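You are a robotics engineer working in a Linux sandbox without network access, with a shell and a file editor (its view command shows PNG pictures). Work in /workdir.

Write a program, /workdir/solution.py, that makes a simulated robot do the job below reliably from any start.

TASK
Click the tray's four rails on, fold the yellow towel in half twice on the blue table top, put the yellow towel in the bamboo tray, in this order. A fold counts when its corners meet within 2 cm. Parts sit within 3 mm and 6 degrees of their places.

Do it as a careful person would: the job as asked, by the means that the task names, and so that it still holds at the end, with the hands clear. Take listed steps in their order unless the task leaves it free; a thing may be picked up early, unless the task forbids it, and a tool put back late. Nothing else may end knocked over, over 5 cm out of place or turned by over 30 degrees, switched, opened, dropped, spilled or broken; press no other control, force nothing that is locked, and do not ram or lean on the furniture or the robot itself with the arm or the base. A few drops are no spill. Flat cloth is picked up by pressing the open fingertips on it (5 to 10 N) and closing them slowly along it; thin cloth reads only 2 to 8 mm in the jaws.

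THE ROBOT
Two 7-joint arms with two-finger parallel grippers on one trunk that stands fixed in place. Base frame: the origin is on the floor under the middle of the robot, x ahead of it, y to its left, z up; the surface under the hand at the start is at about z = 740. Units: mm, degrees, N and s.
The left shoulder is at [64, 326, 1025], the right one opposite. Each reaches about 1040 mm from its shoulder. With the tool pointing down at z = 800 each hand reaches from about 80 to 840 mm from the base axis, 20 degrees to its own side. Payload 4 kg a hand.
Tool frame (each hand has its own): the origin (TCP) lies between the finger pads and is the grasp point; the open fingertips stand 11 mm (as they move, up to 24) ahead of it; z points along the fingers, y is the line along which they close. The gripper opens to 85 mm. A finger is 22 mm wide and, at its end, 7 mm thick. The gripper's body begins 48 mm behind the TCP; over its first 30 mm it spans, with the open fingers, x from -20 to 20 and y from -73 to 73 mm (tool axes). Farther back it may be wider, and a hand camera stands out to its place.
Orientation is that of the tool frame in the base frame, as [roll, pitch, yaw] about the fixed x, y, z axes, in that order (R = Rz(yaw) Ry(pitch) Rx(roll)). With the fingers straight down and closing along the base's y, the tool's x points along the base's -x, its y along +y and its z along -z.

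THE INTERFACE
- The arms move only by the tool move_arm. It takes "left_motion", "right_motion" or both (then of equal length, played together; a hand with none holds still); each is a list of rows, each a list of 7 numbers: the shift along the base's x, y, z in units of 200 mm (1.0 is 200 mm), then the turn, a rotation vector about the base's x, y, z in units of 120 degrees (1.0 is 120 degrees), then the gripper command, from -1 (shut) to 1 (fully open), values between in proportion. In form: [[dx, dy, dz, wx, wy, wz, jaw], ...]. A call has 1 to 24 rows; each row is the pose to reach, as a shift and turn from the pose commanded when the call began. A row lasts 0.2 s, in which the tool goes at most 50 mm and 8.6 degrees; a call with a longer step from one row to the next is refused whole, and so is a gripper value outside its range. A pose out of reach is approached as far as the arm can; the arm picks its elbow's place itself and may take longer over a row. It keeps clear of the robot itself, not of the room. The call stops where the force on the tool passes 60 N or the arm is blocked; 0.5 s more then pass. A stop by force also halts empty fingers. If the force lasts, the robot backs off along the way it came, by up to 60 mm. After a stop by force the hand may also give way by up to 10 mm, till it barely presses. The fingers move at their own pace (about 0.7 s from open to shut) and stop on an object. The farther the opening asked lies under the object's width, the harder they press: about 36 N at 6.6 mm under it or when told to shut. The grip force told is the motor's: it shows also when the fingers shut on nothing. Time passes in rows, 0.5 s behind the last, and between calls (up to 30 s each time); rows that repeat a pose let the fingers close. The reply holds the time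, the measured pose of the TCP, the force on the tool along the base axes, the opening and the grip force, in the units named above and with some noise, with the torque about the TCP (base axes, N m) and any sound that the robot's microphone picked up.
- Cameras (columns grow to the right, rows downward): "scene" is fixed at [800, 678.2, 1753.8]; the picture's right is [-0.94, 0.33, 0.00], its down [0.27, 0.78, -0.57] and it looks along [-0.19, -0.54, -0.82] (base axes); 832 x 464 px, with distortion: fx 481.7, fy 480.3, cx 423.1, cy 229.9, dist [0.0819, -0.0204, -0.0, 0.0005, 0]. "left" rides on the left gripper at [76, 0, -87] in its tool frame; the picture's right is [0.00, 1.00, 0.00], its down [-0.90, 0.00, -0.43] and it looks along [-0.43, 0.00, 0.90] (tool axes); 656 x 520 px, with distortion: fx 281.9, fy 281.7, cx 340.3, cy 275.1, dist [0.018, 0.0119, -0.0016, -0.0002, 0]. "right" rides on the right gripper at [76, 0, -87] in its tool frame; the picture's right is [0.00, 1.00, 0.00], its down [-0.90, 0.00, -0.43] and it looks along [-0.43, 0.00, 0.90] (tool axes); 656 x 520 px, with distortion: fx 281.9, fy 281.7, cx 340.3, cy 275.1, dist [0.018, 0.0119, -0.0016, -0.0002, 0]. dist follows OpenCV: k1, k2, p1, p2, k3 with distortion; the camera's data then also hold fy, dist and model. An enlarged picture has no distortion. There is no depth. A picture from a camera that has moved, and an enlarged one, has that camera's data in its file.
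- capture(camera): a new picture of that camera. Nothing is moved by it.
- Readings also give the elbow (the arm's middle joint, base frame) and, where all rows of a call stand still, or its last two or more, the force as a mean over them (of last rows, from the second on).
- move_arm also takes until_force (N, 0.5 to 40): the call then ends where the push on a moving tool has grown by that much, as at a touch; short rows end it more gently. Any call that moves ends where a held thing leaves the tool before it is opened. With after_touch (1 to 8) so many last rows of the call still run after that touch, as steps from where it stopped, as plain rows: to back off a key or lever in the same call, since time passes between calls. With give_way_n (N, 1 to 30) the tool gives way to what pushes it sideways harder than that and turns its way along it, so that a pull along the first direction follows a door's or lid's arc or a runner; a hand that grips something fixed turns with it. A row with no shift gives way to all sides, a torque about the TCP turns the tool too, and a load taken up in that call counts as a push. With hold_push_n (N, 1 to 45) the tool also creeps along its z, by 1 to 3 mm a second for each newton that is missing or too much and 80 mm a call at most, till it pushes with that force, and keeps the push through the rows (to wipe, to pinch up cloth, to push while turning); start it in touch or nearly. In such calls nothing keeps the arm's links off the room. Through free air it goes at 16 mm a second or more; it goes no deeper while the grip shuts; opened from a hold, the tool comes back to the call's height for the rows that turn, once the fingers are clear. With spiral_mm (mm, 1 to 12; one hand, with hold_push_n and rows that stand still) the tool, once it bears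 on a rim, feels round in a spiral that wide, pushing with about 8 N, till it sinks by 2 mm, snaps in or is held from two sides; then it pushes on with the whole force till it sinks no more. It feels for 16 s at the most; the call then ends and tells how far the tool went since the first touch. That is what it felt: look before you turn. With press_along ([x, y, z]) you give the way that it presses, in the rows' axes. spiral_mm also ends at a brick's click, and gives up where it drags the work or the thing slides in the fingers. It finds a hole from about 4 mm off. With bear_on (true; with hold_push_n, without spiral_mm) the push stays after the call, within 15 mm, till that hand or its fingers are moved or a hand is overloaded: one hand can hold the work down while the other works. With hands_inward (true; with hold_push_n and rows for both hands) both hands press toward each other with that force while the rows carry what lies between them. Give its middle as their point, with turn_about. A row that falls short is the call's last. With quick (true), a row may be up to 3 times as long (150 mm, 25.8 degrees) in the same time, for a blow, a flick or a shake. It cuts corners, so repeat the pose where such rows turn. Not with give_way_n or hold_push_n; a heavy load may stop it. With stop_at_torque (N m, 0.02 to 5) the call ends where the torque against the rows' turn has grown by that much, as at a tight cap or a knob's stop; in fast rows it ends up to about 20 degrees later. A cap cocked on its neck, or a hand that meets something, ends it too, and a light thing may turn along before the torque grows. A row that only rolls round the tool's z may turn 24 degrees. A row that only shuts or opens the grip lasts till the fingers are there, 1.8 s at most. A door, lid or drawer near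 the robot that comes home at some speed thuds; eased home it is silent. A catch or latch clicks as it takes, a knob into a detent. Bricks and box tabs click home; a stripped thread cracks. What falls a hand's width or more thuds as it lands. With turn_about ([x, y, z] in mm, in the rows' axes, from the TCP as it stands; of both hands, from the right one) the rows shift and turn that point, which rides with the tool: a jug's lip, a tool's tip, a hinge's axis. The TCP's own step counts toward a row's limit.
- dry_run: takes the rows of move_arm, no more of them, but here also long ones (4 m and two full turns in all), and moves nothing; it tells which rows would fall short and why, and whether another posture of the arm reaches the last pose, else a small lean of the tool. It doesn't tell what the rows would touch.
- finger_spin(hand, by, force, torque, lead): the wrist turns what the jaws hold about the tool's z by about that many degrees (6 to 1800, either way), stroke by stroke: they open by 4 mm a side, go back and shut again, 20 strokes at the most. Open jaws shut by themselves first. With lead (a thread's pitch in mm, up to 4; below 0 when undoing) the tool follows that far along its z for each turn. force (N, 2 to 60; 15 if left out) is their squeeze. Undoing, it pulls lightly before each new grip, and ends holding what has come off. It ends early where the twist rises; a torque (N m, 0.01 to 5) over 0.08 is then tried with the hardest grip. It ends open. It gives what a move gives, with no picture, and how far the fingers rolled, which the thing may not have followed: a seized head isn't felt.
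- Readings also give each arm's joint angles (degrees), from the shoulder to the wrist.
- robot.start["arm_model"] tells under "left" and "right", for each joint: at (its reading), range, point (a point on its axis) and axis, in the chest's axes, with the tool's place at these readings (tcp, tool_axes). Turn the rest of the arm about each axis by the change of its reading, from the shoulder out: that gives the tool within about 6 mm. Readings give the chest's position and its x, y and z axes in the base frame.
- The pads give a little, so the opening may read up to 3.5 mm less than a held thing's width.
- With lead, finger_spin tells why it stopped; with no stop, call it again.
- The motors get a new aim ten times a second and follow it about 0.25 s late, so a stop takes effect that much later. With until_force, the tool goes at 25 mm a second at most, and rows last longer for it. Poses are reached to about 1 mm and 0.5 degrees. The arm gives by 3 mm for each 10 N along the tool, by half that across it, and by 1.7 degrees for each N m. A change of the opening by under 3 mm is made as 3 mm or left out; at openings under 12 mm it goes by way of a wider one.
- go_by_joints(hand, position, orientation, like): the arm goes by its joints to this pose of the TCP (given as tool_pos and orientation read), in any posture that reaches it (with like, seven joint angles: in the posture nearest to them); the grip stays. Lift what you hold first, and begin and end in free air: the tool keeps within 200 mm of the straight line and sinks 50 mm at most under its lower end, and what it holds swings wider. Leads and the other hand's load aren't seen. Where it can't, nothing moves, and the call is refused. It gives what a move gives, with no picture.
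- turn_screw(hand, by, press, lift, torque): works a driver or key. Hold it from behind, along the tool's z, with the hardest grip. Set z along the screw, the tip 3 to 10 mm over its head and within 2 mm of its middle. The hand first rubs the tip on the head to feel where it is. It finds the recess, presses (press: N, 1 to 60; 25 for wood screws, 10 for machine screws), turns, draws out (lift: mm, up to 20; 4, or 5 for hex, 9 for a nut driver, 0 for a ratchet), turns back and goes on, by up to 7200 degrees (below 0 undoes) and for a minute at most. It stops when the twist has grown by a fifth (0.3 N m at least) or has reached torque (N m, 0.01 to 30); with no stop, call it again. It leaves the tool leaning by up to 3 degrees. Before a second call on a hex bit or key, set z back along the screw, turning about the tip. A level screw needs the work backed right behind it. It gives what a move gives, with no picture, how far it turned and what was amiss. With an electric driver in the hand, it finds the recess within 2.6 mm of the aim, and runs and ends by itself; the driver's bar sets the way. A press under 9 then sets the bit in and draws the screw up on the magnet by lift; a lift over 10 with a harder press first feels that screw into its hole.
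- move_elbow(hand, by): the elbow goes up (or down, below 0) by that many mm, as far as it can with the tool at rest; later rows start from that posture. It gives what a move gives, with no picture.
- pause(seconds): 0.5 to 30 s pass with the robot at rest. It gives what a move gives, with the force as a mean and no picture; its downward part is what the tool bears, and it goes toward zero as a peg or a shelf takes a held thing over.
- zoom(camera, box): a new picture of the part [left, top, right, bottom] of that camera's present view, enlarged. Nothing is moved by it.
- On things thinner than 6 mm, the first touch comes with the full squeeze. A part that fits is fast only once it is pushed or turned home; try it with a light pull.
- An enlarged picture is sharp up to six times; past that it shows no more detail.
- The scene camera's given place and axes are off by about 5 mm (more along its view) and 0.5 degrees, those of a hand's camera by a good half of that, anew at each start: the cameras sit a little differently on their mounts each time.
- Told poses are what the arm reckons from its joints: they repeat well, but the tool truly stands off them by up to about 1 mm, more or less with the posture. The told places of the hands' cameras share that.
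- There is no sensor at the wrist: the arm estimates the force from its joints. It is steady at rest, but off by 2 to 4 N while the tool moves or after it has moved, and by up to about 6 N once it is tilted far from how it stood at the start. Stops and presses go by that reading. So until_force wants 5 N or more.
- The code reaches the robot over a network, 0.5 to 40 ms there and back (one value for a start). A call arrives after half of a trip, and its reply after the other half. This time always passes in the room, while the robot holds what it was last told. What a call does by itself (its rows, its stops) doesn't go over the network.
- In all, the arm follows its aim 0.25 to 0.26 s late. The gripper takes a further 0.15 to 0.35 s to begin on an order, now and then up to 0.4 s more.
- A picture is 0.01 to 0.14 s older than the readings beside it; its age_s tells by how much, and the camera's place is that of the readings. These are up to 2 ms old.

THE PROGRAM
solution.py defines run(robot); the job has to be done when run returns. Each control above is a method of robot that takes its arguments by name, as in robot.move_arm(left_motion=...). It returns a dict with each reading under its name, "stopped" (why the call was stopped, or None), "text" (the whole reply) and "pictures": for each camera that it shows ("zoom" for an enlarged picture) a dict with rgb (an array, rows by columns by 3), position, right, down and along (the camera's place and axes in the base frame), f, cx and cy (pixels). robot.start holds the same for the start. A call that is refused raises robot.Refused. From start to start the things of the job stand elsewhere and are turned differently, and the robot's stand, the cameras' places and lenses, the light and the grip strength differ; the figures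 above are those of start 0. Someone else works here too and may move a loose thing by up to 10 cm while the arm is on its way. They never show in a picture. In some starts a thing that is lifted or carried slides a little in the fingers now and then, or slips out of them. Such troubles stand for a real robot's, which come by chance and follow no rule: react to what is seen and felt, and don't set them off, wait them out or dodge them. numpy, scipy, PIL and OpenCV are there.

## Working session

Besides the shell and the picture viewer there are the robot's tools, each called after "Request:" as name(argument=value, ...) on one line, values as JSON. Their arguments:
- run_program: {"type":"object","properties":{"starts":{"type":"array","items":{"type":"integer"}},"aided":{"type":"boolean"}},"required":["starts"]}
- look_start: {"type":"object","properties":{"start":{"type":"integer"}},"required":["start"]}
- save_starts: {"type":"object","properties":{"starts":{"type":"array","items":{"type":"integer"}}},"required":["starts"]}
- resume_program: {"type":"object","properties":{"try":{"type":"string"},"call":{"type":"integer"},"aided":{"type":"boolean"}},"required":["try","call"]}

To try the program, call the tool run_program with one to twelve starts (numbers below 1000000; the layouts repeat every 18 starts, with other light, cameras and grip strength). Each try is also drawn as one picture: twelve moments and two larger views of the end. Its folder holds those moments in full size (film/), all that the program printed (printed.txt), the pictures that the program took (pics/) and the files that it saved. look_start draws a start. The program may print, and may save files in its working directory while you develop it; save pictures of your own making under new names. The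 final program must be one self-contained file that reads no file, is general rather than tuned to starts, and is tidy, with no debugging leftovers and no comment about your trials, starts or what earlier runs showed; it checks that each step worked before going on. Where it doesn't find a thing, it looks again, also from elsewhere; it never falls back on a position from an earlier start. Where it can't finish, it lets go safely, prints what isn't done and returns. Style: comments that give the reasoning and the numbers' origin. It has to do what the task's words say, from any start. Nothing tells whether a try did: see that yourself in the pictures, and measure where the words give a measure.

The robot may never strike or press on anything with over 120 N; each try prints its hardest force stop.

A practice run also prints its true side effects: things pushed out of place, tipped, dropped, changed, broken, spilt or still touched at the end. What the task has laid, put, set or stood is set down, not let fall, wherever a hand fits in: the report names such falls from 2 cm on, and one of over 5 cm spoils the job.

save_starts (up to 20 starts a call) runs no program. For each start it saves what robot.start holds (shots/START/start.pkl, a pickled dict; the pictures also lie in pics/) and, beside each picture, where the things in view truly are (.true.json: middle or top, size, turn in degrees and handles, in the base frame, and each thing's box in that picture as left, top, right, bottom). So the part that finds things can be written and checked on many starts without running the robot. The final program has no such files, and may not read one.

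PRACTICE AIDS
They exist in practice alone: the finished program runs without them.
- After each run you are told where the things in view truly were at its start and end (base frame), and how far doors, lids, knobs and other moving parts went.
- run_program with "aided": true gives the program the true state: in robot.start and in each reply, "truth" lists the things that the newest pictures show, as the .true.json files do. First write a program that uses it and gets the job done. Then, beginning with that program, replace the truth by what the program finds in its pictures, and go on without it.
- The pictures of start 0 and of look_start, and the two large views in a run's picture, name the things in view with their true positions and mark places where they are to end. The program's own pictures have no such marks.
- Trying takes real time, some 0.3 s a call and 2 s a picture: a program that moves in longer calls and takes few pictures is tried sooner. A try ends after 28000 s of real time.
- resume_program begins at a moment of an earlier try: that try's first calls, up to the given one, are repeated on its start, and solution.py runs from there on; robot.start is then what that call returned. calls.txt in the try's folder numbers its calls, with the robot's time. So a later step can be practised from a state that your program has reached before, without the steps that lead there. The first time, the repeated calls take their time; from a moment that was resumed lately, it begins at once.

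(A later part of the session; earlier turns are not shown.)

```bash
cd /workdir; ls; ls dev; wc -l dev/*.py; cat dev/foldwork.py
```

```text
dev
pics
runs
shots
solution.py
start0
an1.py
an2.py
an3.py
b.sh
crop.py
cx.py
d24.py
dbg.py
ds.py
e1.py
e2.py
e3.py
e4.py
ed.py
ex.py
foldwork.py
layouts.pkl
ld.py
lib.py
m1.py
m2.py
m3.py
mont.py
off.py
offl.py
old
ortho.py
q.sh
queue
rails.py
railwork.py
rows.py
s.sh
sum.sh
t1.py
t10.py
t11.py
t2.py
t3.py
t4.py
t5.py
t6.py
t7.py
t8.py
t9.py
t_inhand.py
t_inhand2.py
t_rails.py
t_roll.py
t_roll2.py
towel.py
towelwork.py
tray.py
v.sh
var.py
x1.py
x2.py
x3.py
x4.py
x5.py
x6.py
x7.py
x8.py
x9.py
xq.py
    18 dev/an1.py
    10 dev/an2.py
    18 dev/an3.py
    11 dev/crop.py
    36 dev/cx.py
     2 dev/d24.py
    67 dev/dbg.py
    15 dev/ds.py
    48 dev/e1.py
    25 dev/e2.py
    91 dev/e3.py
    40 dev/e4.py
     4 dev/ed.py
   110 dev/ex.py
   242 dev/foldwork.py
    10 dev/ld.py
   409 dev/lib.py
    10 dev/m1.py
     5 dev/m2.py
    14 dev/m3.py
    13 dev/mont.py
    13 dev/off.py
    29 dev/offl.py
     8 dev/ortho.py
   154 dev/rails.py
   365 dev/railwork.py
    10 dev/rows.py
     8 dev/t1.py
     9 dev/t10.py
    11 dev/t11.py
     9 dev/t2.py
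    26 dev/t3.py
    10 dev/t4.py
     7 dev/t5.py
    18 dev/t6.py
     5 dev/t7.py
    12 dev/t8.py
     8 dev/t9.py
    16 dev/t_inhand.py
     3 dev/t_inhand2.py
    19 dev/t_rails.py
    28 dev/t_roll.py
    12 dev/t_roll2.py
   103 dev/towel.py
   183 dev/towelwork.py
    91 dev/tray.py
     2 dev/var.py
     9 dev/x1.py
    18 dev/x2.py
    18 dev/x3.py
    25 dev/x4.py
    47 dev/x5.py
    20 dev/x6.py
    26 dev/x7.py
    19 dev/x8.py
     6 dev/x9.py
    11 dev/xq.py
  2556 total


# ---------------------------------------------------------------- holding the towel by an edge

# How a hand holds an edge: its fingertips lie depth behind that edge and inset within the side edge.
# turn is its heading less that of the line from the right hand to the left; lean is how it lets go.
Hold = namedtuple("Hold", "depth inset turn lean")
PINCH = 42.0            # so much cloth buckles up between the jaws; less is too stiff
BITE, NIP = 26.0, 18.0  # a corner held flat: the fingertips' depth, and their inset
P = dict(short1=2.0, shear=8.0, z1=18.0, zl1=0.0, inset=20.0, taut1={'left': 0.88, 'right': 0.85}, crease1={'left': 229.0, 'right': 223.0}, tries=4, tol=3.0,
         short2=13.0, in2=6.0, taut2=0.9, H=65.0, sl=24.0, sz=18.0, sy=0.0, sturn=-180.0, lift=70.0)


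def find_corner(bench, view, guess, outward):
    """The corner of the cloth, within 50 mm of guess, that points in that direction."""
    level = grid(guess, angle(outward), (70, 50), TABLE_Z + 2, 1.0)
    reddish = (view.sample(level, view.red) > 0.22) & view.shows(level) & (bench.inside(level) > 3)
    labels, count = ndimage.label(ndimage.binary_opening(reddish, disc(1)))
    dye = np.bincount(labels[view.sample(level, view.dyed) > 0.5], minlength=count + 2)[1:]
    points = level[labels == 1 + dye.argmax()][:, :2]
    reach = (points - guess) @ unit(outward)
    if dye.max() < 200 or reach.max() > 66:
        raise Mishap("a corner of the towel is not where it should be")
    # The middle of the outermost 4 mm of a right-angled corner lies 3 mm behind its point.
    return points[reach > reach.max() - 4].mean(0) + 3 * unit(outward)


def find_crease(view, guess, ahead):
    """How far beyond guess the cloth ends in that direction."""
    level = grid(guess, angle(ahead), (60, 15), TABLE_Z + 6, 1.0)
    blue = (view.sample(level, view.red) < 0.22) & view.shows(level)
    return float(np.median(np.where(blue.any(0), blue.argmax(0), 120))) - 60


def pinch_edge(bench, holds, corners, heading, inward):
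    """One finger pins the cloth, the other stands just off its edge and sweeps that up against the first.
    The jaws lean a little, so that the outer finger surely reaches the top."""
    def astride(corners):
        tips = {h: corners[h] + PINCH * inward - SIDE[h] * holds[h].inset * way(heading) for h in holds}
        return {h: finger_pose(reaching(h, at(tips[h], TABLE_Z + 8), heading + holds[h].turn, 2.5 * inward, PINCH + 12), -inward)
                for h in holds}

    hover(bench, astride(corners), 70)
    seen = {h: find_corner(bench, bench.look(h), corners[h], SIDE[h] * way(heading) - inward) for h in holds}
    if max(dist(seen[h], corners[h]) for h in holds) > 25:
        raise Mishap("the towel has been moved")
    bench.move(**astride(seen))
    bench.move(**{h: bench.q[h] for h in holds}, rest=6, hold_push_n=12)
    bench.move(**{h: [changed(bench.q[h], opening=w, shift=at(inward, 0) * (bench.q[h][6] - w) / 2)
                      for w in np.linspace(bench.q[h][6] - 4, 0, 11)] for h in holds}, rest=2, hold_push_n=12)
    if min(bench.width(h) for h in holds) < 0.7:
        raise Mishap("the fingers missed the cloth")
    return seen


def scoop(bench, hand, corner, along, inward, layers):
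    """Go under the edge beside the other hand, which holds it up, run along it and take the corner flat
    between the pads. A pinch there would curl the corner and shift its layers. Returns where it lay."""
    def jaws(far, depth, opening, rise=0.0):
        # At 58 degrees the open knuckles just clear the top; the lower finger is 7 mm thick.
        tip = at(corner + far * along + depth * inward, TABLE_Z + 7 + rise)
        return finger_pose(tip_pose(tip, heading_near(hand, corner, angle(-along)), 58 * inward, opening), inward)

    entry = (tip_of(bench.q[OTHER[hand]])[:2] - corner) @ along - 90
    bench.move(**{hand: [jaws(entry, -30, 70, 150), jaws(entry, -15, 70)]})
    seen = find_corner(bench, bench.look(hand), corner, -along - inward)
    dbg_seen(bench, corner, seen)
    bench.move(**{hand: jaws(entry, BITE + 6, 70)}, step=8)
    corner = corner + along * ((seen - corner) @ along)
    bench.move(**{hand: jaws(NIP, BITE, 50)}, step=8)
    bench.move(**{hand: [jaws(NIP, BITE, w) for w in (40, 30, 22, 14, 6, 0)]}, rest=2)
    dbg_mark(bench, "scooped", 0)
    if bench.width(hand) < 0.7 * layers:
        raise Mishap("the fingers did not get the corner")
    return corner


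def take_side(bench, corner, crease, inward, hold, layers):
    """Take a side of the folded towel: the left hand pinches it near the crease, where the layers can't
    shift, and lifts it; the right hand scoops the loose corners."""
    along = unit(crease - corner)
    crease = pinch_edge(bench, {"left": hold}, {"left": crease - 8 * along}, angle(along), inward)["left"]
    carry(bench, [{"left": changed(bench.q["left"], shift=at(-8 * along, P['lift']))}], 12)
    return {"left": crease, "right": scoop(bench, "right", corner, along, inward, layers)}


def holding(holds, corners, heading, ahead, place, share=1.0):
    """The hands in the upright planes that run ahead from these corners. place(hand) tells how far and
    how high; share is the part of its last lean that a hand has by then."""
    station = {}
    for hand, hold in holds.items():
        far, high = place(hand)
        spot = corners[hand] - SIDE[hand] * hold.inset * way(heading) + far * ahead
        station[hand] = reaching(hand, at(spot, TABLE_Z + high), heading + hold.turn, share * hold.lean * ahead, 0)
    return station


def ends(middle, heading, width):
    return {h: middle + SIDE[h] * way(heading) * width / 2 for h in HANDS}


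def hang_up(bench, holds, corners, heading, inward, goal, turn, height, least=0.35):
    """Peel the cloth off the top by its held edge, and swing it round until that edge stands so high
    over the goal with that heading. The hands keep their distance."""
    sense = np.sign(inward @ across(way(heading)))
    start, width = (corners["left"] + corners["right"]) / 2, dist(*corners.values())
    stations = []
    for done, rise in ((0.0, 0.12), (0.3, 0.4), (0.6, 0.7), (0.85, 1.0), (1.0, 1.0)):
        turned = heading + done * (turn - heading)
        middle = start + done * (goal - start) + inward * (35 + 0.35 * height * rise) * (1 - done)
        stations.append(holding(holds, ends(middle, turned, width), turned, sense * across(way(turned)),
                                lambda h: (0.0, rise * (height - holds[h].depth)), 1 - (1 - least) * (0.15 + 0.85 * done)))
    carry(bench, stations, 20)
    return ends(goal, turn, width)


def release(bench, holds, poses, outward):
    """Open so that the held edge springs flat, with the finger still that could drag it. A hand that
    has a finger under the cloth draws it out before it rises."""
    under = {h: holds[h].lean > 0 for h in holds}
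    opened = {h: [finger_pose(changed(poses[h], opening=w), -outward if under[h] else outward)
                  for w in np.linspace(12, 24 if under[h] else 44, 4)] for h in holds}
    bench.move(**opened)
    dbg_mark(bench, "open")
    away = {h: [-(30 + 20 * (holds[h].lean > 45)) * axes(poses[h])[:, 2] * [1, 1, holds[h].lean < 45] + z * UP if under[h]
                else (z + 30) * UP for z in (0, 50)] for h in holds}
    bench.move(**{h: [reaching(h, tip_of(q[-1]) + shift, q[-1][3], q[-1][4:6], q[-1][6]) for shift in away[h]]
                  for h, q in opened.items()}, step=10)
    dbg_mark(bench, "off")


# ---------------------------------------------------------------- folding

class Fold:
    """Lay the lower part of the hanging cloth ahead from about these corners, and the upper part back
    on it. Turning an edge over would leave the held part tucked under; this way it keeps its face up."""

    def __init__(self, bench, holds, corners, heading, length, overhang=0.0):
        self.bench, self.holds, self.corners, self.heading = bench, holds, corners, heading
        self.ahead = across(way(heading)) * (1 if heading < 80 else -1)
        self.crease = (length - overhang) / 2 - 3       # the bend itself takes 6 mm
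        self.top = {h: self.crease + overhang - holds[h].depth for h in HANDS}      # from there to the fingertips

    def go(self, place, share, step=15):
        station = holding(self.holds, self.corners, self.heading, self.ahead, lambda h: place(h, self.top[h]), share)
        carry(self.bench, [station], step)
        return station

    def touch_down(self, brush):
        """The lower edge meets the top at a flat angle, so that it trails instead of stubbing."""
        self.go(lambda h, top: (40 - brush, self.crease + top + 8), 0.35)
        self.go(lambda h, top: (80, self.crease + top - 19), 0.35)

    def lay_lower(self, overshoot=45):
        self.go(lambda h, top: (self.crease + overshoot, top), 0.3)
        self.go(lambda h, top: (self.crease + 5, top - 2), 0.3)

    def find_corners(self, shear):
        """Each hand goes by its own camera, whose error cancels between taking a corner and laying it."""
        side = way(self.heading)
        self.corners = {h: find_corner(self.bench, self.bench.look(h), self.corners[h], SIDE[h] * side - self.ahead) + shear[h] * side
                        for h in HANDS}
        dbg_corners(self.bench, self.corners)

    def lay_upper(self, taut):
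        """The crease rolls back while the upper part is drawn taut, and stays once that lies on the lower."""
        self.go(lambda h, top: (self.crease, 0) + taut[h] * top * way(128), 0.6, 12)
        self.go(lambda h, top: (self.crease - 0.73 * top, 0.3 * top), 0.9, 12)

    def lower_lengths(self):
        inset = {h: -SIDE[h] * 35 * way(self.heading) for h in HANDS}
        return {h: self.crease + find_crease(self.bench.look(h), self.corners[h] + self.crease * self.ahead + inset[h], self.ahead)
                for h in HANDS}

    def set_down(self, short, high):
        return self.go(lambda h, top: (self.crease - top + short[h], high[h]), 1.0, 12)


def first_fold(bench, shape):
    """Take the left hem, and leave the towel with both hems toward the robot."""
    far, near = shape.side(1)
    heading = angle(far - near)
    inward = -across(way(heading))
    holds = {h: Hold(38.0, P['inset'], 0.0, P['zl1']) for h in HANDS}
    corners = pinch_edge(bench, holds, {"left": far, "right": near}, heading, inward)
    # The right hand needs 160 mm beside the tray for the second fold.
    middle, ahead = np.array([near_x(bench) + 35, free_y(bench, TOWEL[1] + 130, 60) + 65]), way(0)
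    corners = hang_up(bench, holds, corners, heading, inward, middle - 40 * ahead, 90, TOWEL[0] + 30)
    fold = Fold(bench, holds, {h: corners[h] + 40 * ahead for h in HANDS}, 90, TOWEL[0])
    fold.touch_down(40)
    taut = dict(P['taut1'])
    for attempt in range(P['tries']):
        if attempt:
            fold.go(lambda h, top: (fold.crease - 0.45 * top, 0.7 * top), 1.0)
        fold.lay_lower(45 - 25 * bool(attempt))
        fold.find_corners({h: P['shear'] for h in HANDS})
        fold.lay_upper(taut)
        errors = {h: length - P['crease1'][h] for h, length in fold.lower_lengths().items()}
        dbg_trial(bench, list(taut.values()), list(errors.values()))
        if max(map(abs, errors.values())) <= P['tol']:
            break
        taut = {h: np.clip(taut[h] + errors[h] / 110, 0.72, 1.0) for h in HANDS}
    release(bench, holds, fold.set_down({h: P['short1'] for h in HANDS}, {h: P['z1'] for h in HANDS}), -ahead)
    bench.towel = middle + ahead * TOWEL[0] / 4


def second_fold(bench, shape):
    """Take the right side, and leave the towel with its corners away from the robot."""
    corner, crease = shape.side(3)
    heading, turn = angle(crease - corner), P['H']
    inward, ahead = across(way(heading)), across(way(turn))
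    holds = {"left": Hold(36.0, 26.0, 0.0, -5.0), "right": Hold(BITE, NIP, -180.0, 58.0)}
    corners = take_side(bench, corner, crease, inward, holds["left"], 2)
    middle = np.array([near_x(bench) + 185, free_y(bench, 480, 30)])
    corners = hang_up(bench, holds, corners, heading, inward, middle - 90 * ahead, turn, TOWEL[1] + 30)
    fold = Fold(bench, holds, {h: corners[h] + 90 * ahead for h in HANDS}, turn, TOWEL[1])
    fold.touch_down(90)
    fold.lay_lower()
    fold.find_corners({'left': 0.0, 'right': P['in2']})
    fold.lay_upper({h: P['taut2'] for h in HANDS})
    dbg_trial(bench, P['taut2'], list(fold.lower_lengths().values()))
    release(bench, holds, fold.set_down({"left": 0, "right": P['short2']}, {"left": 10, "right": 14}), -ahead)
    bench.towel = middle + ahead * TOWEL[1] / 4


def stow(bench, shape):
    """Carry the twice folded towel by its hems into the tray, which stands crosswise, and trail it in."""
    crease, corner = shape.side(2)
    heading, turn = angle(crease - corner), 180 + wrap(bench.tray[2] - 90, 180)
    inward, ahead, length = -across(way(heading)), -across(way(turn)), TOWEL[0] / 2
    holds = {"left": Hold(36.0, 20.0, P['sturn'], -18.0), "right": Hold(BITE, NIP, -180.0, P['sl'])}
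    corners = take_side(bench, corner, crease, inward, holds["left"], 4)
    hems = bench.tray[:2] + (P['sy'] - length / 2) * ahead
    corners = hang_up(bench, holds, corners, heading, inward, hems + length * ahead, turn, length + 80, 1.3)
    corners = {h: corners[h] - length * ahead for h in HANDS}
    floor = FLOOR_Z - TABLE_Z
    for far, high in ((1.0, 1.05), (0.75, 0.88), (0.3, 0.42), (0.0, 0.0)):
        down = holding(holds, corners, turn, ahead, lambda h: (holds[h].depth + far * (length - holds[h].depth),
                                                               floor + P['sz'] * (1 - far) + high * (length - holds[h].depth)))
        carry(bench, [down], 12)
    release(bench, holds, down, -ahead)
    bench.towel = bench.tray[:2]
```

```bash
cd /workdir; cat dev/lib.py; cat dev/x5.py; cat dev/x9.py; cat dev/cx.py; cat dev/dbg.py
```

```text
from collections import namedtuple

import cv2
import numpy as np
from scipy import ndimage
from scipy.optimize import least_squares
from scipy.spatial.transform import Rotation

HANDS = ("left", "right")
OTHER = {"left": "right", "right": "left"}
SIDE = {"left": 1.0, "right": -1.0}
SHOULDER = {"left": np.array([64.0, 326.0, 1025.0]), "right": np.array([64.0, -326.0, 1025.0])}
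UPPER_ARM, FOREARM, WRIST = 421.0, 314.0, 310.0     # from the arm model; WRIST ends at the TCP
REACH = 712.0                               # shoulder to wrist: 735 with a straight elbow, less a margin
TIP = 24.0                                  # nearly shut fingertips stand this far ahead of the TCP
CAMERA = np.array([76.0, 0.0, -87.0])       # a hand camera's place in the tool frame
GAZE = np.array([-0.125, 0.0, 0.992])       # halfway between the picture's top and the fingertips
TABLE_Z = 740.0
TABLE_HALF = np.array([314.0, 487.0])       # of the blue top, along x and y
UP, DOWN = np.array([0.0, 0.0, 1.0]), [0.0, 0.0, -1.0]


class Mishap(Exception):
    """A step went wrong in a way that a new look and another try may mend."""


class Stuck(Exception):
    """A step can't be done; the text says why."""


def unit(v):
    v = np.asarray(v, float)
    return v / max(np.linalg.norm(v), 1e-9)


def way(deg):
    return np.array([np.cos(np.radians(deg)), np.sin(np.radians(deg))])


def angle(v):
    return float(np.degrees(np.arctan2(v[1], v[0])))


def wrap(deg, period=360.0):
    return (deg + period / 2) % period - period / 2


def across(v):
    return np.array([-v[1], v[0]])


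def at(xy, z):
    return np.array([xy[0], xy[1], z], float)


def dist(a, b):
    return float(np.linalg.norm(np.asarray(a, float) - np.asarray(b, float)))


def ramp(value, low, high):
    return np.clip((value - low) / (high - low), 0, 1)


def grid(centre, heading, half, z, cell):
    """Points of a level rectangle; rows run along heading, columns to its left."""
    u = np.arange(-half[0], half[0] + cell / 2, cell)[:, None, None]
    v = np.arange(-half[1], half[1] + cell / 2, cell)[None, :, None]
    return at(centre, z) + u * at(way(heading), 0) + v * at(across(way(heading)), 0)


def disc(radius):
    return cv2.getStructuringElement(cv2.MORPH_ELLIPSE, (2 * int(round(radius)) + 1,) * 2)


def largest_patch(mask):
    labels, count = ndimage.label(mask)
    return labels == 1 + np.bincount(labels.ravel())[1:].argmax() if count else mask


# ---------------------------------------------------------------- poses

def pose(point, heading, lean=(0.0, 0.0), opening=85.0):
    """A hand's state as [x, y, z, heading, lean x, lean y, opening].

    heading is the compass direction of the tool's x (the camera's side) with the fingers
    down; it is never wrapped, so that paths keep off the wrist's stop at about +-180.
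    lean then tips the fingers toward that level direction by its length in degrees."""
    return np.array([*point, heading, *lean, opening], float)


def swing(lean):
    return Rotation.from_rotvec([lean[1], -lean[0], 0.0], degrees=True).as_matrix()


def axes(q):
    c, s = way(q[3])
    return swing(q[4:6]) @ np.array([[c, s, 0.0], [s, -c, 0.0], [0.0, 0.0, -1.0]])


def changed(q, point=None, heading=None, lean=None, opening=None, shift=(0, 0, 0)):
    return pose((q[:3] if point is None else np.asarray(point, float)) + shift,
                q[3] if heading is None else heading, q[4:6] if lean is None else lean,
                q[6] if opening is None else opening)


def tip_of(q):
    return q[:3] + TIP * axes(q)[:, 2]


def tip_pose(tip, heading, lean=(0.0, 0.0), opening=85.0):
    """The pose that has the shut fingertips at that point."""
    q = pose(tip, heading, lean, opening)
    q[:3] -= TIP * axes(q)[:, 2]
    return q


def finger_pose(q, toward):
    """Shift a pose so that one open finger's tip stands where the shut tips would, and the other
    finger beside it in that level direction. The tips draw back by 13 mm as the jaws open fully."""
    _, y, z = axes(q).T
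    return changed(q, shift=np.sign(y[:2] @ toward) * y * q[6] / 2 + 13 * (q[6] / 85) ** 2 * z)


def in_reach(hand, q):
    """Whether the arm, elbow up, gets there without straightening or bending the wrist to its stop (117)."""
    z = axes(q)[:, 2]
    line = q[:3] - WRIST * z - SHOULDER[hand]
    span = np.linalg.norm(line)
    if not 300 < span <= REACH:
        return False
    line /= span
    at_wrist = np.arccos((span ** 2 + FOREARM ** 2 - UPPER_ARM ** 2) / (2 * span * FOREARM))
    forearm = line * np.cos(at_wrist) - unit(UP - line[2] * line) * np.sin(at_wrist)
    return forearm @ z > np.cos(np.radians(107))


def outward(hand, point):
    return angle(np.asarray(point[:2]) - SHOULDER[hand][:2])


def heading_near(hand, point, heading, period=360.0):
    """The same heading, counted from the middle of the wrist's range (camera outward)."""
    middle = outward(hand, point)
    return middle + wrap(heading - middle, period)


def reaching(hand, tip, heading, lean=(0.0, 0.0), opening=85.0):
    """Fingertips at tip, leaning away from the shoulder by as little as the reach demands."""
    for extra in range(0, 90, 2):
        q = tip_pose(tip, heading, lean + extra * way(outward(hand, tip)), opening)
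        if in_reach(hand, q):
            return q
    return tip_pose(tip, heading, lean, opening)


def viewing(hand, point, heading, distance):
    """The pose that has point in the middle of what the hand's camera sees past the open fingers."""
    for lean in range(0, 60, 2):
        q = pose(point, heading, lean * way(outward(hand, point)))
        q[:3] -= axes(q) @ (CAMERA + distance * GAZE)
        if in_reach(hand, q):
            break
    return q


def aside(hand):
    """Where an idle hand waits, clear of the other arm and of its camera's view."""
    return pose((400.0, 400.0 * SIDE[hand], 1020.0), 0.0)


# ---------------------------------------------------------------- pictures

class View:
    """A hand camera's picture, freed of distortion, with its colours measured against the blue top.

    red is log(R/G) and yellow is log(G/B), each less the top's own value, so that neither shade nor
    colour cast matters. Measured (red, yellow): top (0, 0), rail (0.45, 0.3), tray (0.4, 0.52),
    towel (0.45, 0.9 and more), the towel's stripes (0.25, 0.3)."""

    def __init__(self, picture, mount, opening, tint=None):
        self.K = np.array([[picture["f"], 0, picture["cx"]],
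                           [0, picture.get("fy", picture["f"]), picture["cy"]], [0, 0, 1.0]])
        self.told = (np.array(picture["position"], float),
                     np.array([picture["right"], picture["down"], picture["along"]], float))
        self.correct(mount)
        rows, cols = picture["rgb"].shape[:2]
        u, v = cv2.initUndistortRectifyMap(self.K, np.array(picture.get("dist", np.zeros(5)), float),
                                           None, self.K, (cols, rows), cv2.CV_32FC1)
        rgb = cv2.remap(picture["rgb"].astype(np.float32), u, v, cv2.INTER_LINEAR, None, cv2.BORDER_REPLICATE)
        self.log = np.log(cv2.GaussianBlur(rgb, (0, 0), 0.6) + 12.0)
        # The fingertips begin 0.10 to 0.16 below the optical axis, the knuckles 0.33 below it.
        side, low = np.abs(u - self.K[0, 2]) / self.K[0, 0], (v - self.K[1, 2]) / self.K[1, 1]
        gap, tips = opening / 255.0, 0.08 + 0.06 * opening / 85.0
        fingers = (low > tips) & (side > gap - 0.04) & (side < gap + 0.16 + 1.2 * (low - tips))
        self.seen = (u > 1) & (u < cols - 2) & (v > 1) & (v < rows - 2) & ~fingers & (low < 0.30)
        chroma = self.log[..., :2] - self.log[..., 1:]
        if tint is None:        # the top is the one large bluish thing in a first, wide view
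            tint = chroma[self.seen][np.argsort(chroma[self.seen].sum(1))[self.seen.sum() // 8]]
        like_top = self.seen & (np.abs(chroma - tint).max(2) < 0.1)
        self.tint = np.median(chroma[like_top], axis=0) if like_top.sum() > 5000 else tint
        self.red, self.yellow = np.moveaxis(chroma - self.tint, 2, 0)
        self.blue = self.seen & (np.abs(self.red) < 0.14) & (np.abs(self.yellow) < 0.2)
        self.dyed = self.seen & (self.yellow - self.red > 0.4) & (self.yellow > 0.7)

    def correct(self, mount):
        """mount: how far the camera truly sits off its told place (mm) and axes (degrees)."""
        place, R = self.told
        self.place = place + mount[:3] @ R
        self.R = Rotation.from_rotvec(mount[3:], degrees=True).as_matrix() @ R

    def pixels(self, points):
        c = (np.asarray(points, float) - self.place) @ self.R.T @ self.K.T
        return np.clip(c[..., :2] / np.maximum(c[..., 2:], 1e-3), -5000, 5000)

    def on_level(self, pixels, z):
        rays = np.column_stack([pixels, np.ones(len(pixels))]) @ np.linalg.inv(self.K).T @ self.R
        return self.place + rays * ((z - self.place[2]) / rays[:, 2])[:, None]

    def sample(self, points, image):
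        """The image's values at a 2-d array of points; 0 outside the picture."""
        uv = self.pixels(points).astype(np.float32)
        return cv2.remap(image.astype(np.float32), uv[..., 0], uv[..., 1], cv2.INTER_LINEAR)

    def shows(self, points):
        return self.sample(points, self.seen) > 0.99

    def region(self, outline):
        """The pixels within a convex outline of points in space."""
        mask = np.zeros(self.seen.shape, np.uint8)
        ahead = outline[(outline - self.place) @ self.R[2] > 30]
        if len(ahead):
            cv2.fillConvexPoly(mask, cv2.convexHull(np.round(self.pixels(ahead)).astype(np.int32)), 1)
        return mask > 0

    def edges(self, points, normals, span):
        """For each point of an expected outline: how far out (mm) the colour changes most."""
        steps = np.linspace(-span, span, 41)
        line = points[:, None] + steps[None, :, None] * normals[:, None]
        profile = ndimage.gaussian_filter1d(self.sample(line, self.log), 1.0, axis=1)
        slope = np.linalg.norm(np.gradient(profile, steps, axis=1), axis=2)
        k = np.clip(slope.argmax(1), 1, len(steps) - 2)
        a, b, c = (slope[np.arange(len(k)), k + i] for i in (-1, 0, 1))
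        between = np.clip(0.5 * (a - c) / np.minimum(a - 2 * b + c, -1e-6), -1, 1)
        return steps[k] + between * (steps[1] - steps[0])


# ---------------------------------------------------------------- the robot at its table

class Bench:
    """The arms and their cameras, with what is known of the table and the tray."""

    def __init__(self, robot):
        self.robot = robot
        self.q = {h: pose((0, 0, 0), -180.0 * SIDE[h]) for h in HANDS}
        self.mount = {h: np.zeros(6) for h in HANDS}
        self.tint = {h: None for h in HANDS}
        self.table = None           # middle of the blue top
        self.overview = []
        self.tray = None            # x, y and the heading of its length
        self.tray_home = None       # where the tray is to go back to, once it has been pulled away
        self.filled = set()         # sides of the tray that have their rail
        self.clicks = 0
        self.towel = None           # where to look for the towel first
        self.take(robot.start)

    def take(self, reply):
        """Rows are relative, so each call starts from the pose that was last measured."""
        self.reply = reply
        self.clicks += "snap" in str(reply.get("heard"))
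        for h in HANDS:
            R = Rotation.from_euler("xyz", reply[h + "_orientation"], degrees=True).as_matrix()
            lean = unit(R[:2, 2]) * np.degrees(np.arccos(np.clip(-R[2, 2], -1, 1)))
            heading = angle((swing(lean).T @ R)[:2, 0])
            old = self.q[h]
            self.q[h] = pose(reply[h + "_tool_pos"], old[3] + wrap(heading - old[3]), lean, old[6])

    def width(self, hand):
        return self.reply[hand + "_grip_width"]

    def rows(self, hand, states):
        start = self.q[hand]
        return [[*((q[:3] - start[:3]) / 200.0),
                 *(Rotation.from_matrix(axes(q) @ axes(start).T).as_rotvec(degrees=True) / 120.0),
                 float(np.clip(q[6] / 42.5 - 1, -1, 1))] for q in states]

    def move(self, step=42.0, turn=7.5, rest=0, **goals):
        """Go through one pose or a list of poses for each hand named, in rows of at most step mm and
        turn degrees; other keywords go to move_arm. Tells whether a touch that was asked for ended it."""
        paths = {h: np.atleast_2d(goals.pop(h)) for h in HANDS if h in goals}
        states = {h: [] for h in paths}
        last = {h: self.q[h] for h in paths}
        for k in range(len(next(iter(paths.values())))):
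            gaps = [paths[h][k] - last[h] for h in paths]
            n = int(np.ceil(max(max(np.linalg.norm(g[:3]) / step, np.linalg.norm(g[3:6]) / turn, 1)
                                for g in gaps)))
            for h, gap in zip(paths, gaps):
                states[h] += [last[h] + gap * (i + 1) / n for i in range(n)]
                last[h] = paths[h][k]
        for h in paths:
            states[h] += [last[h]] * rest
        total = len(states[h])
        size = int(np.ceil(total / np.ceil(total / 20)))
        for i in range(0, total, size):
            part = {h: states[h][i:i + size] for h in paths}
            try:
                reply = self.robot.move_arm(**{h + "_motion": self.rows(h, part[h]) for h in paths}, **goals)
            except self.robot.Refused as refusal:
                raise Mishap(f"a move was refused: {refusal}")
            for h in paths:
                self.q[h] = part[h][-1].copy()
            self.take(reply)
            if reply["stopped"] and "as much as was asked" in reply["stopped"]:
                return True
            if reply["stopped"] and "spiral_mm" not in goals:
                raise Mishap(reply["stopped"].split(";")[0])
            if "out of reach" in reply["text"]:
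                raise Mishap("a pose was out of reach")
        return False

    def can_do(self, stations):
        """Whether the arms would get through these poses, one for each hand named at each station."""
        try:
            reply = self.robot.dry_run(**{h + "_motion": self.rows(h, [s[h] for s in stations]) for h in stations[0]})
        except self.robot.Refused:
            return False
        return reply["text"].startswith("every row is in reach")

    def reset_posture(self, hand, q):
        """Go to q with the shoulder bent forward and the elbow up: all joints are mid-range there."""
        side, bearing = SIDE[hand], outward(hand, q)
        like = [-side * bearing, 25, 0, 85, 0, 70, -side * (q[3] - bearing)]
        try:
            reply = self.robot.go_by_joints(
                hand=hand, position=q[:3].tolist(), like=[float(a) for a in like],
                orientation=Rotation.from_matrix(axes(q)).as_euler("xyz", degrees=True).tolist())
        except self.robot.Refused:      # the posture stays as it is, which mostly does as well
            self.move(**{hand: changed(q, opening=self.q[hand][6])})
            return
        self.q[hand] = changed(q, opening=self.q[hand][6])
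        self.take(reply)

    def part(self):
        """Of two hands that stand one behind the other, the nearer has its wrist under the other's
        elbow and can't rise. So it draws aside at the height it has."""
        if self.q["left"][1] - self.q["right"][1] < 160:
            for hand in sorted(HANDS, key=lambda h: self.q[h][0]):
                q, y = self.q[hand], np.clip(self.q[OTHER[hand]][1] + 250 * SIDE[hand], -300, 300)
                goal = {hand: reaching(hand, (tip_of(q)[0], y, tip_of(q)[2]), q[3], opening=q[6])}
                if SIDE[hand] * (y - q[1]) > 100 and self.can_do([goal]):
                    return self.move(**goal)

    def go_empty(self, drift=60, **goals):
        """Move empty hands high over the table. Near the shoulder the arm's first and third joints
        drift apart, until the elbow sinks or a joint meets its stop: that is set right here."""
        def in_turn():      # who goes toward its own side goes first
            for hand in sorted(goals, key=lambda h: SIDE[h] * (self.q[h][1] - goals[h][1])):
                self.go_empty(drift, **{hand: goals[hand]})

        self.part()
        if len(goals) == 2 and self.q["left"][1] - self.q["right"][1] < 160:
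            return in_turn()
        for hand in goals:
            joints = self.reply[hand + "_joint angles"]
            if abs(joints[2]) > drift or joints[3] < 0:
                self.lift(hand, 950)
                self.reset_posture(hand, pose((520.0, 300.0 * SIDE[hand], 1000.0), 0.0))
        # Arms that move together make way for each other with their elbows, but may meet on the way.
        if len(goals) == 2 and not self.can_do([goals]):
            return in_turn()
        self.move(**goals)

    def grip(self, hand, opening):
        self.move(**{hand: changed(self.q[hand], opening=opening)})

    def lift(self, hand, z):
        """Straight up to z at least, leaning only if the reach demands it."""
        q = self.q[hand]
        if q[2] < z:
            self.move(**{hand: reaching(hand, tip_of(q) + (z - q[2]) * UP, q[3], q[4:6], q[6])})

    def look(self, hand):
        picture = self.robot.capture(camera=hand)["pictures"][hand]
        view = View(picture, self.mount[hand], self.width(hand), self.tint[hand])
        self.tint[hand] = view.tint
        return view

    def look_at(self, hand, xy, distance, heading=0.0):
        """A picture of that place on the table, with the other hand out of the way."""
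        self.go_empty(**{OTHER[hand]: aside(OTHER[hand]), hand: viewing(hand, at(xy, TABLE_Z), heading, distance)})
        return self.look(hand)

    def look_over(self):
        """Two pictures, the left hand's and the right hand's, that together show all within reach."""
        self.go_empty(**{h: viewing(h, at(self.table + [-70, 240 * SIDE[h]], TABLE_Z), 0, 530) for h in HANDS})
        self.overview = [self.look(hand) for hand in HANDS]
        return self.overview

    def inside(self, xy):
        """How far xy lies within the edges of the blue top."""
        return (TABLE_HALF - np.abs(np.asarray(xy)[..., :2] - self.table)).min(-1)


def find_table(views):
    """The middle of the top's rectangle that takes in the most blue and the least else."""
    cell = 4.0
    level = grid((620.0, 0.0), 0, (700, 900), TABLE_Z, cell)
    votes = sum(v.sample(level, 2.0 * largest_patch(v.blue) - v.seen) for v in views)
    score = ndimage.uniform_filter(votes, 2 * (TABLE_HALF // cell) + 1, mode="constant")
    return level[np.unravel_index(score.argmax(), score.shape)][:2]
def TC(A):
    A.robot.capture(camera='scene'); t=truth('towel')
    return np.array(t[0]['own_corners']) if t else np.zeros((4,3))
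def show(A,tag):
    c=TC(A); D=np.linalg.norm(c[:,None]-c,axis=2).round().astype(int); t=truth('towel')
    log(tag,str((c-[0,0,740]).round().astype(int).tolist()).replace(', ',','),[D[0,1],D[1,2],D[2,3],D[3,0],D[0,2],D[1,3]],'w',A.width('left'),A.width('right'),'tips',str([(tip_of(A.q[h])-[0,0,740]).round().astype(int).tolist() for h in HANDS]).replace(', ',','),'top',t and int(t[0]['top_z']-740)); return c
def dbg_corners(A,C): log('   corners',list(C.values()))
def dbg_seen(A,g,s): log('   guess',g,'seen',s); show(A,'  under')
def dbg_mark(A,t,pics=1):
    if VERB[0] or t!='open': show(A,'  '+t)
    if PICS and pics:
        for h in HANDS: A.robot.capture(camera=h)
PICS=0
def dbg_trial(A,p,L): log('TRIAL',p,'crease',L); show(A,'  at C')
_carry=carry
def carry(b,st,step=18.):
    _carry(b,st,step)
    if VERB[0] and (len(st)>1 or VERB[0]>1): show(b,'  carried')
VERB=[1]
_pe=pinch_edge
def pinch_edge(b,*a):
    r=_pe(b,*a); show(b,'  pinched'); log('   corners',list(r.values())); return r
def park(A):
    if A.tray_home is None: A.tray_home=A.tray.copy()
    drag_tray(A,np.array([near_x(A)+100,-330,A.tray[2]+wrap(90-A.tray[2],180)]))
def st1(A,S):
    first_fold(A,S)
def st2(A):
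    C=see_towel(A,360); S=C.shape(0); log('FOLD1',S.lengths,S.faults,S.skew)
    second_fold(A,S)
def st3(A):
    C=see_towel(A,300); S=C.shape(P['H']); log('FOLD2',S.lengths,S.faults,S.skew,S.corners)
    locate_tray(A); park(A); C=see_towel(A,300)
    VERB[0]=2; stow(A,C.shape(P['H'])); VERB[0]=1
    C=see_towel(A,300); S=C.shape(0); log('STOWED',S.lengths,S.faults,S.corners.mean(0),A.tray)
def towel_stage(A):
    over=tray_box(A.tray)[:,1].max()+195
    if over>15:
        if A.tray_home is None: A.tray_home=A.tray.copy()
        drag_tray(A,A.tray-[0,over,0])
    while 1:
        C,S=spread(A); log('SPREAD',S.lengths,S.faults,S.skew)
        try: st1(A,S); st2(A); st3(A); return
        except Mishap as e:
            log('MISHAP',_tb.format_exc()[-430:].replace('\n',' '))
            if A.reply['time_s']>P.get('until',0): raise
            let_go(A)
def run(robot):
  global PICS; PICS=1
  try:
    A=boot(robot,'051_start71',182)
    towel_stage(A)
  except Exception: log('FAILED',_tb.format_exc())


def boot(robot,state=None,n='',hl=0,hr=0):
    A=Bench(robot)
    if state:
        d=_pickle.load(open(f'/workdir/runs/{state}/state{n}.pkl','rb')); q=d.pop('q'); vars(A).update(d)
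        hl,hr=q['left'][3],q['right'][3]
    for h,hd in zip(HANDS,(hl,hr)):
        A.q[h][3]=hd+wrap(A.q[h][3]-hd); A.q[h][6]=A.width(h) if A.width(h)>14 else 0
    return A
def keep(A):
    for f in('state.pkl',f'state{_N[0]}.pkl'): _pickle.dump({k:v for k,v in vars(A).items() if k not in('robot','reply','overview')},open(f,'wb'))
def tc(tag=''):
    t=truth('towel')
    if not t: log(tag,'towel unseen'); return None
    t=t[0]; c=np.array(t['own_corners']); D=np.linalg.norm(c[:,None]-c,axis=2).round().astype(int)
    log(tag,str(c.astype(int).tolist()).replace(', ',','),[D[0,1],D[1,2],D[2,3],D[3,0],D[0,2],D[1,3]],t['lies_open'],int(t['top_z']))
    return c
def tw(A,tag='',cam='scene'):
    A.robot.capture(camera=cam); return tc(tag)
def W(A,tag): log('  ',tag,'w',A.width('left'),A.width('right'),'tips',tip_of(A.q['left']),tip_of(A.q['right']))
def draw(C,size=330):
    v=C.view; L=grid(C.middle,180,(size*.8,size),742,1.4); im=np.clip(v.sample(L,np.exp(v.log)-12),0,255).astype(np.uint8).copy()
    px=lambda p:tuple(int(x) for x in ((L[0,0,:2]-p)/1.4)[::-1])
    for k in np.flatnonzero(C.pointed): cv2.putText(im,f'{C.pointed[k]:.1f}',px(C.outline[k]),0,.4,(255,255,255),1)
    for t in truth('towel'):
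        for i,c in enumerate(t['own_corners']): cv2.circle(im,px(np.array(c[:2])),3,(255,0,0),1)
    if C.shape(0).faults.max()<30: cv2.polylines(im,[np.array([px(p) for p in C.shape(0).corners])],True,(0,255,255),1)
    cv2.putText(im,f'{C.area:.2f}',(4,34),0,.45,(255,255,255),1)
    cv2.imwrite(f'c{_N[0]:03d}.png',im[...,::-1])
_see=see_towel
def see_towel(A,*a):
    C=_see(A,*a); draw(C); keep(A); tc(f'see {C.area:.2f}'); return C
trace('unroll',after=lambda r,b,c,s,k:['side',k,s.faults,s.lengths])
_fmt0=_fmt
def _fmt(x): return '' if isinstance(x,Cloth) else _fmt0(x)


# ---- development only
import time as _time, pickle as _pickle, json as _json, functools as _ft, traceback as _tb
_LOG = open('log.txt', 'w'); _B=[None]; _N=[0]; _TRUTH=[[]]
def log(*a):
    with np.printoptions(precision=1, suppress=True, linewidth=250, floatmode='maxprec'):
        t=_B[0].reply['time_s'] if _B[0] is not None and hasattr(_B[0],'reply') else 0
        print(f'[{_N[0]} {t:.0f}s]',*[_fmt(x) for x in a], file=_LOG, flush=True)
def _fmt(x):
    if isinstance(x,(float,np.floating)): return f'{x:.2f}' if abs(x)<10 else f'{x:.1f}'
    if isinstance(x,(tuple,list)): return '('+' '.join(str(_fmt(y)) for y in x)+')'
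    if isinstance(x,np.ndarray) and x.size>24: return f'<{x.shape}>'
    if isinstance(x,(View,Bench)): return ''
    return x
print_=print
def print(*a,**k):
    if 'file' not in k: log('PRINT',*a)
    print_(*a,**k)
def truth(name,r=None):
    return [t for t in (_TRUTH[0] if r is None else r.get('truth', [])) if name in t['name'] and 'centre' in t]
class _Robot:
    def __init__(s,r): s.r=r; s.start=r.start; s.Refused=r.Refused
    def __getattr__(s,n):
        f=getattr(s.r,n)
        def g(**k):
            _N[0]+=1; r=f(**k)
            if n in('capture','zoom'): _TRUTH[0]=r.get('truth',[])
            elif n!='dry_run':
                st=r.get('stopped')
                print_(_N[0],n,round(r['time_s']),*[np.round(r[h+k]).astype(int).tolist() for h in HANDS for k in('_tool_pos','_joint angles','_elbow')],file=_J,flush=True)
                if n=='go_by_joints' and _N[0]>2: log('  reset',k['hand'])
                if (st and 'as much as was asked' not in st) or r.get('heard'): log('  STOP' if st else '  heard',(st or '').replace('; the commanded pose is now the measured one','')[:200],r.get('heard'))
                if 'out of reach' in r['text']: log('  REACH',[l for l in r['text'].split('\n') if 'out of reach' in l or 'joint angles' in l],_B[0].q)
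            return r
        return g
_init=Bench.__init__
def _i(self,robot): _B[0]=self; _init(self,_Robot(robot))
Bench.__init__=_i
def trace(*names,after=None):
    for n in names:
        def mk(n,f):
            def g(*a,**k):
                if after is None: log('>',n,*a[1:])
                r=f(*a,**k)
                if after is not None: log('<',n,r,*after(r,*a))
                return r
            return g
        globals()[n]=mk(n,globals()[n])
def brief(A,h,tag=''):
    log('  ',tag,h,A.q[h],'w',A.width(h),'F',np.array(A.reply[h+'_ft_force']))
def joints(A): log('    joints',np.round(A.reply['left_joint angles']),np.round(A.reply['right_joint angles']))
def _near(name,p):
    T=truth(name)
    if not T: return None
    t=min(T,key=lambda t:dist(t['centre'][:2],p[:2])); return (np.array(t['centre']),t['yaw'],t['tilt'])
trace('move_rail','hand_over','seat_rail','drag_tray','set_down')
trace('measure_rail',after=lambda r,b,h,g:[h,'true',r and _near('rail',r.middle)])
trace('calibrate_on_tray',after=lambda r,b:[b.tray,b.mount['right'],'table',b.table])
trace('rail_in_hand',after=lambda r,v,q,l:['true',(lambda t:t and ((t[0][:2]-q[:2])@way(q[3]),(t[0][:2]-q[:2])@across(way(q[3])),q[2]-t[0][2],t[2]))(_near('rail',q)),'tray',_B[0].tray,_near('bamboo',q)])
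trace('check_rails',after=lambda r,b:[b.filled])
_J=open('joints.txt','w')
def zoom(bench,point,mm=120):
    p=bench.robot.capture(camera='scene')['pictures']['scene']
    R=np.array([p['right'],p['down'],p['along']]); c=R@(np.array(point,float)-p['position'])
    u,v=p['cx']+p['f']*c[0]/c[2],p['cy']+p['f']*c[1]/c[2]; r=mm*p['f']/c[2]
    return bench.robot.zoom(camera='scene',box=[int(u-r),int(v-r*.7),int(u+r),int(v+r*.7)])
```

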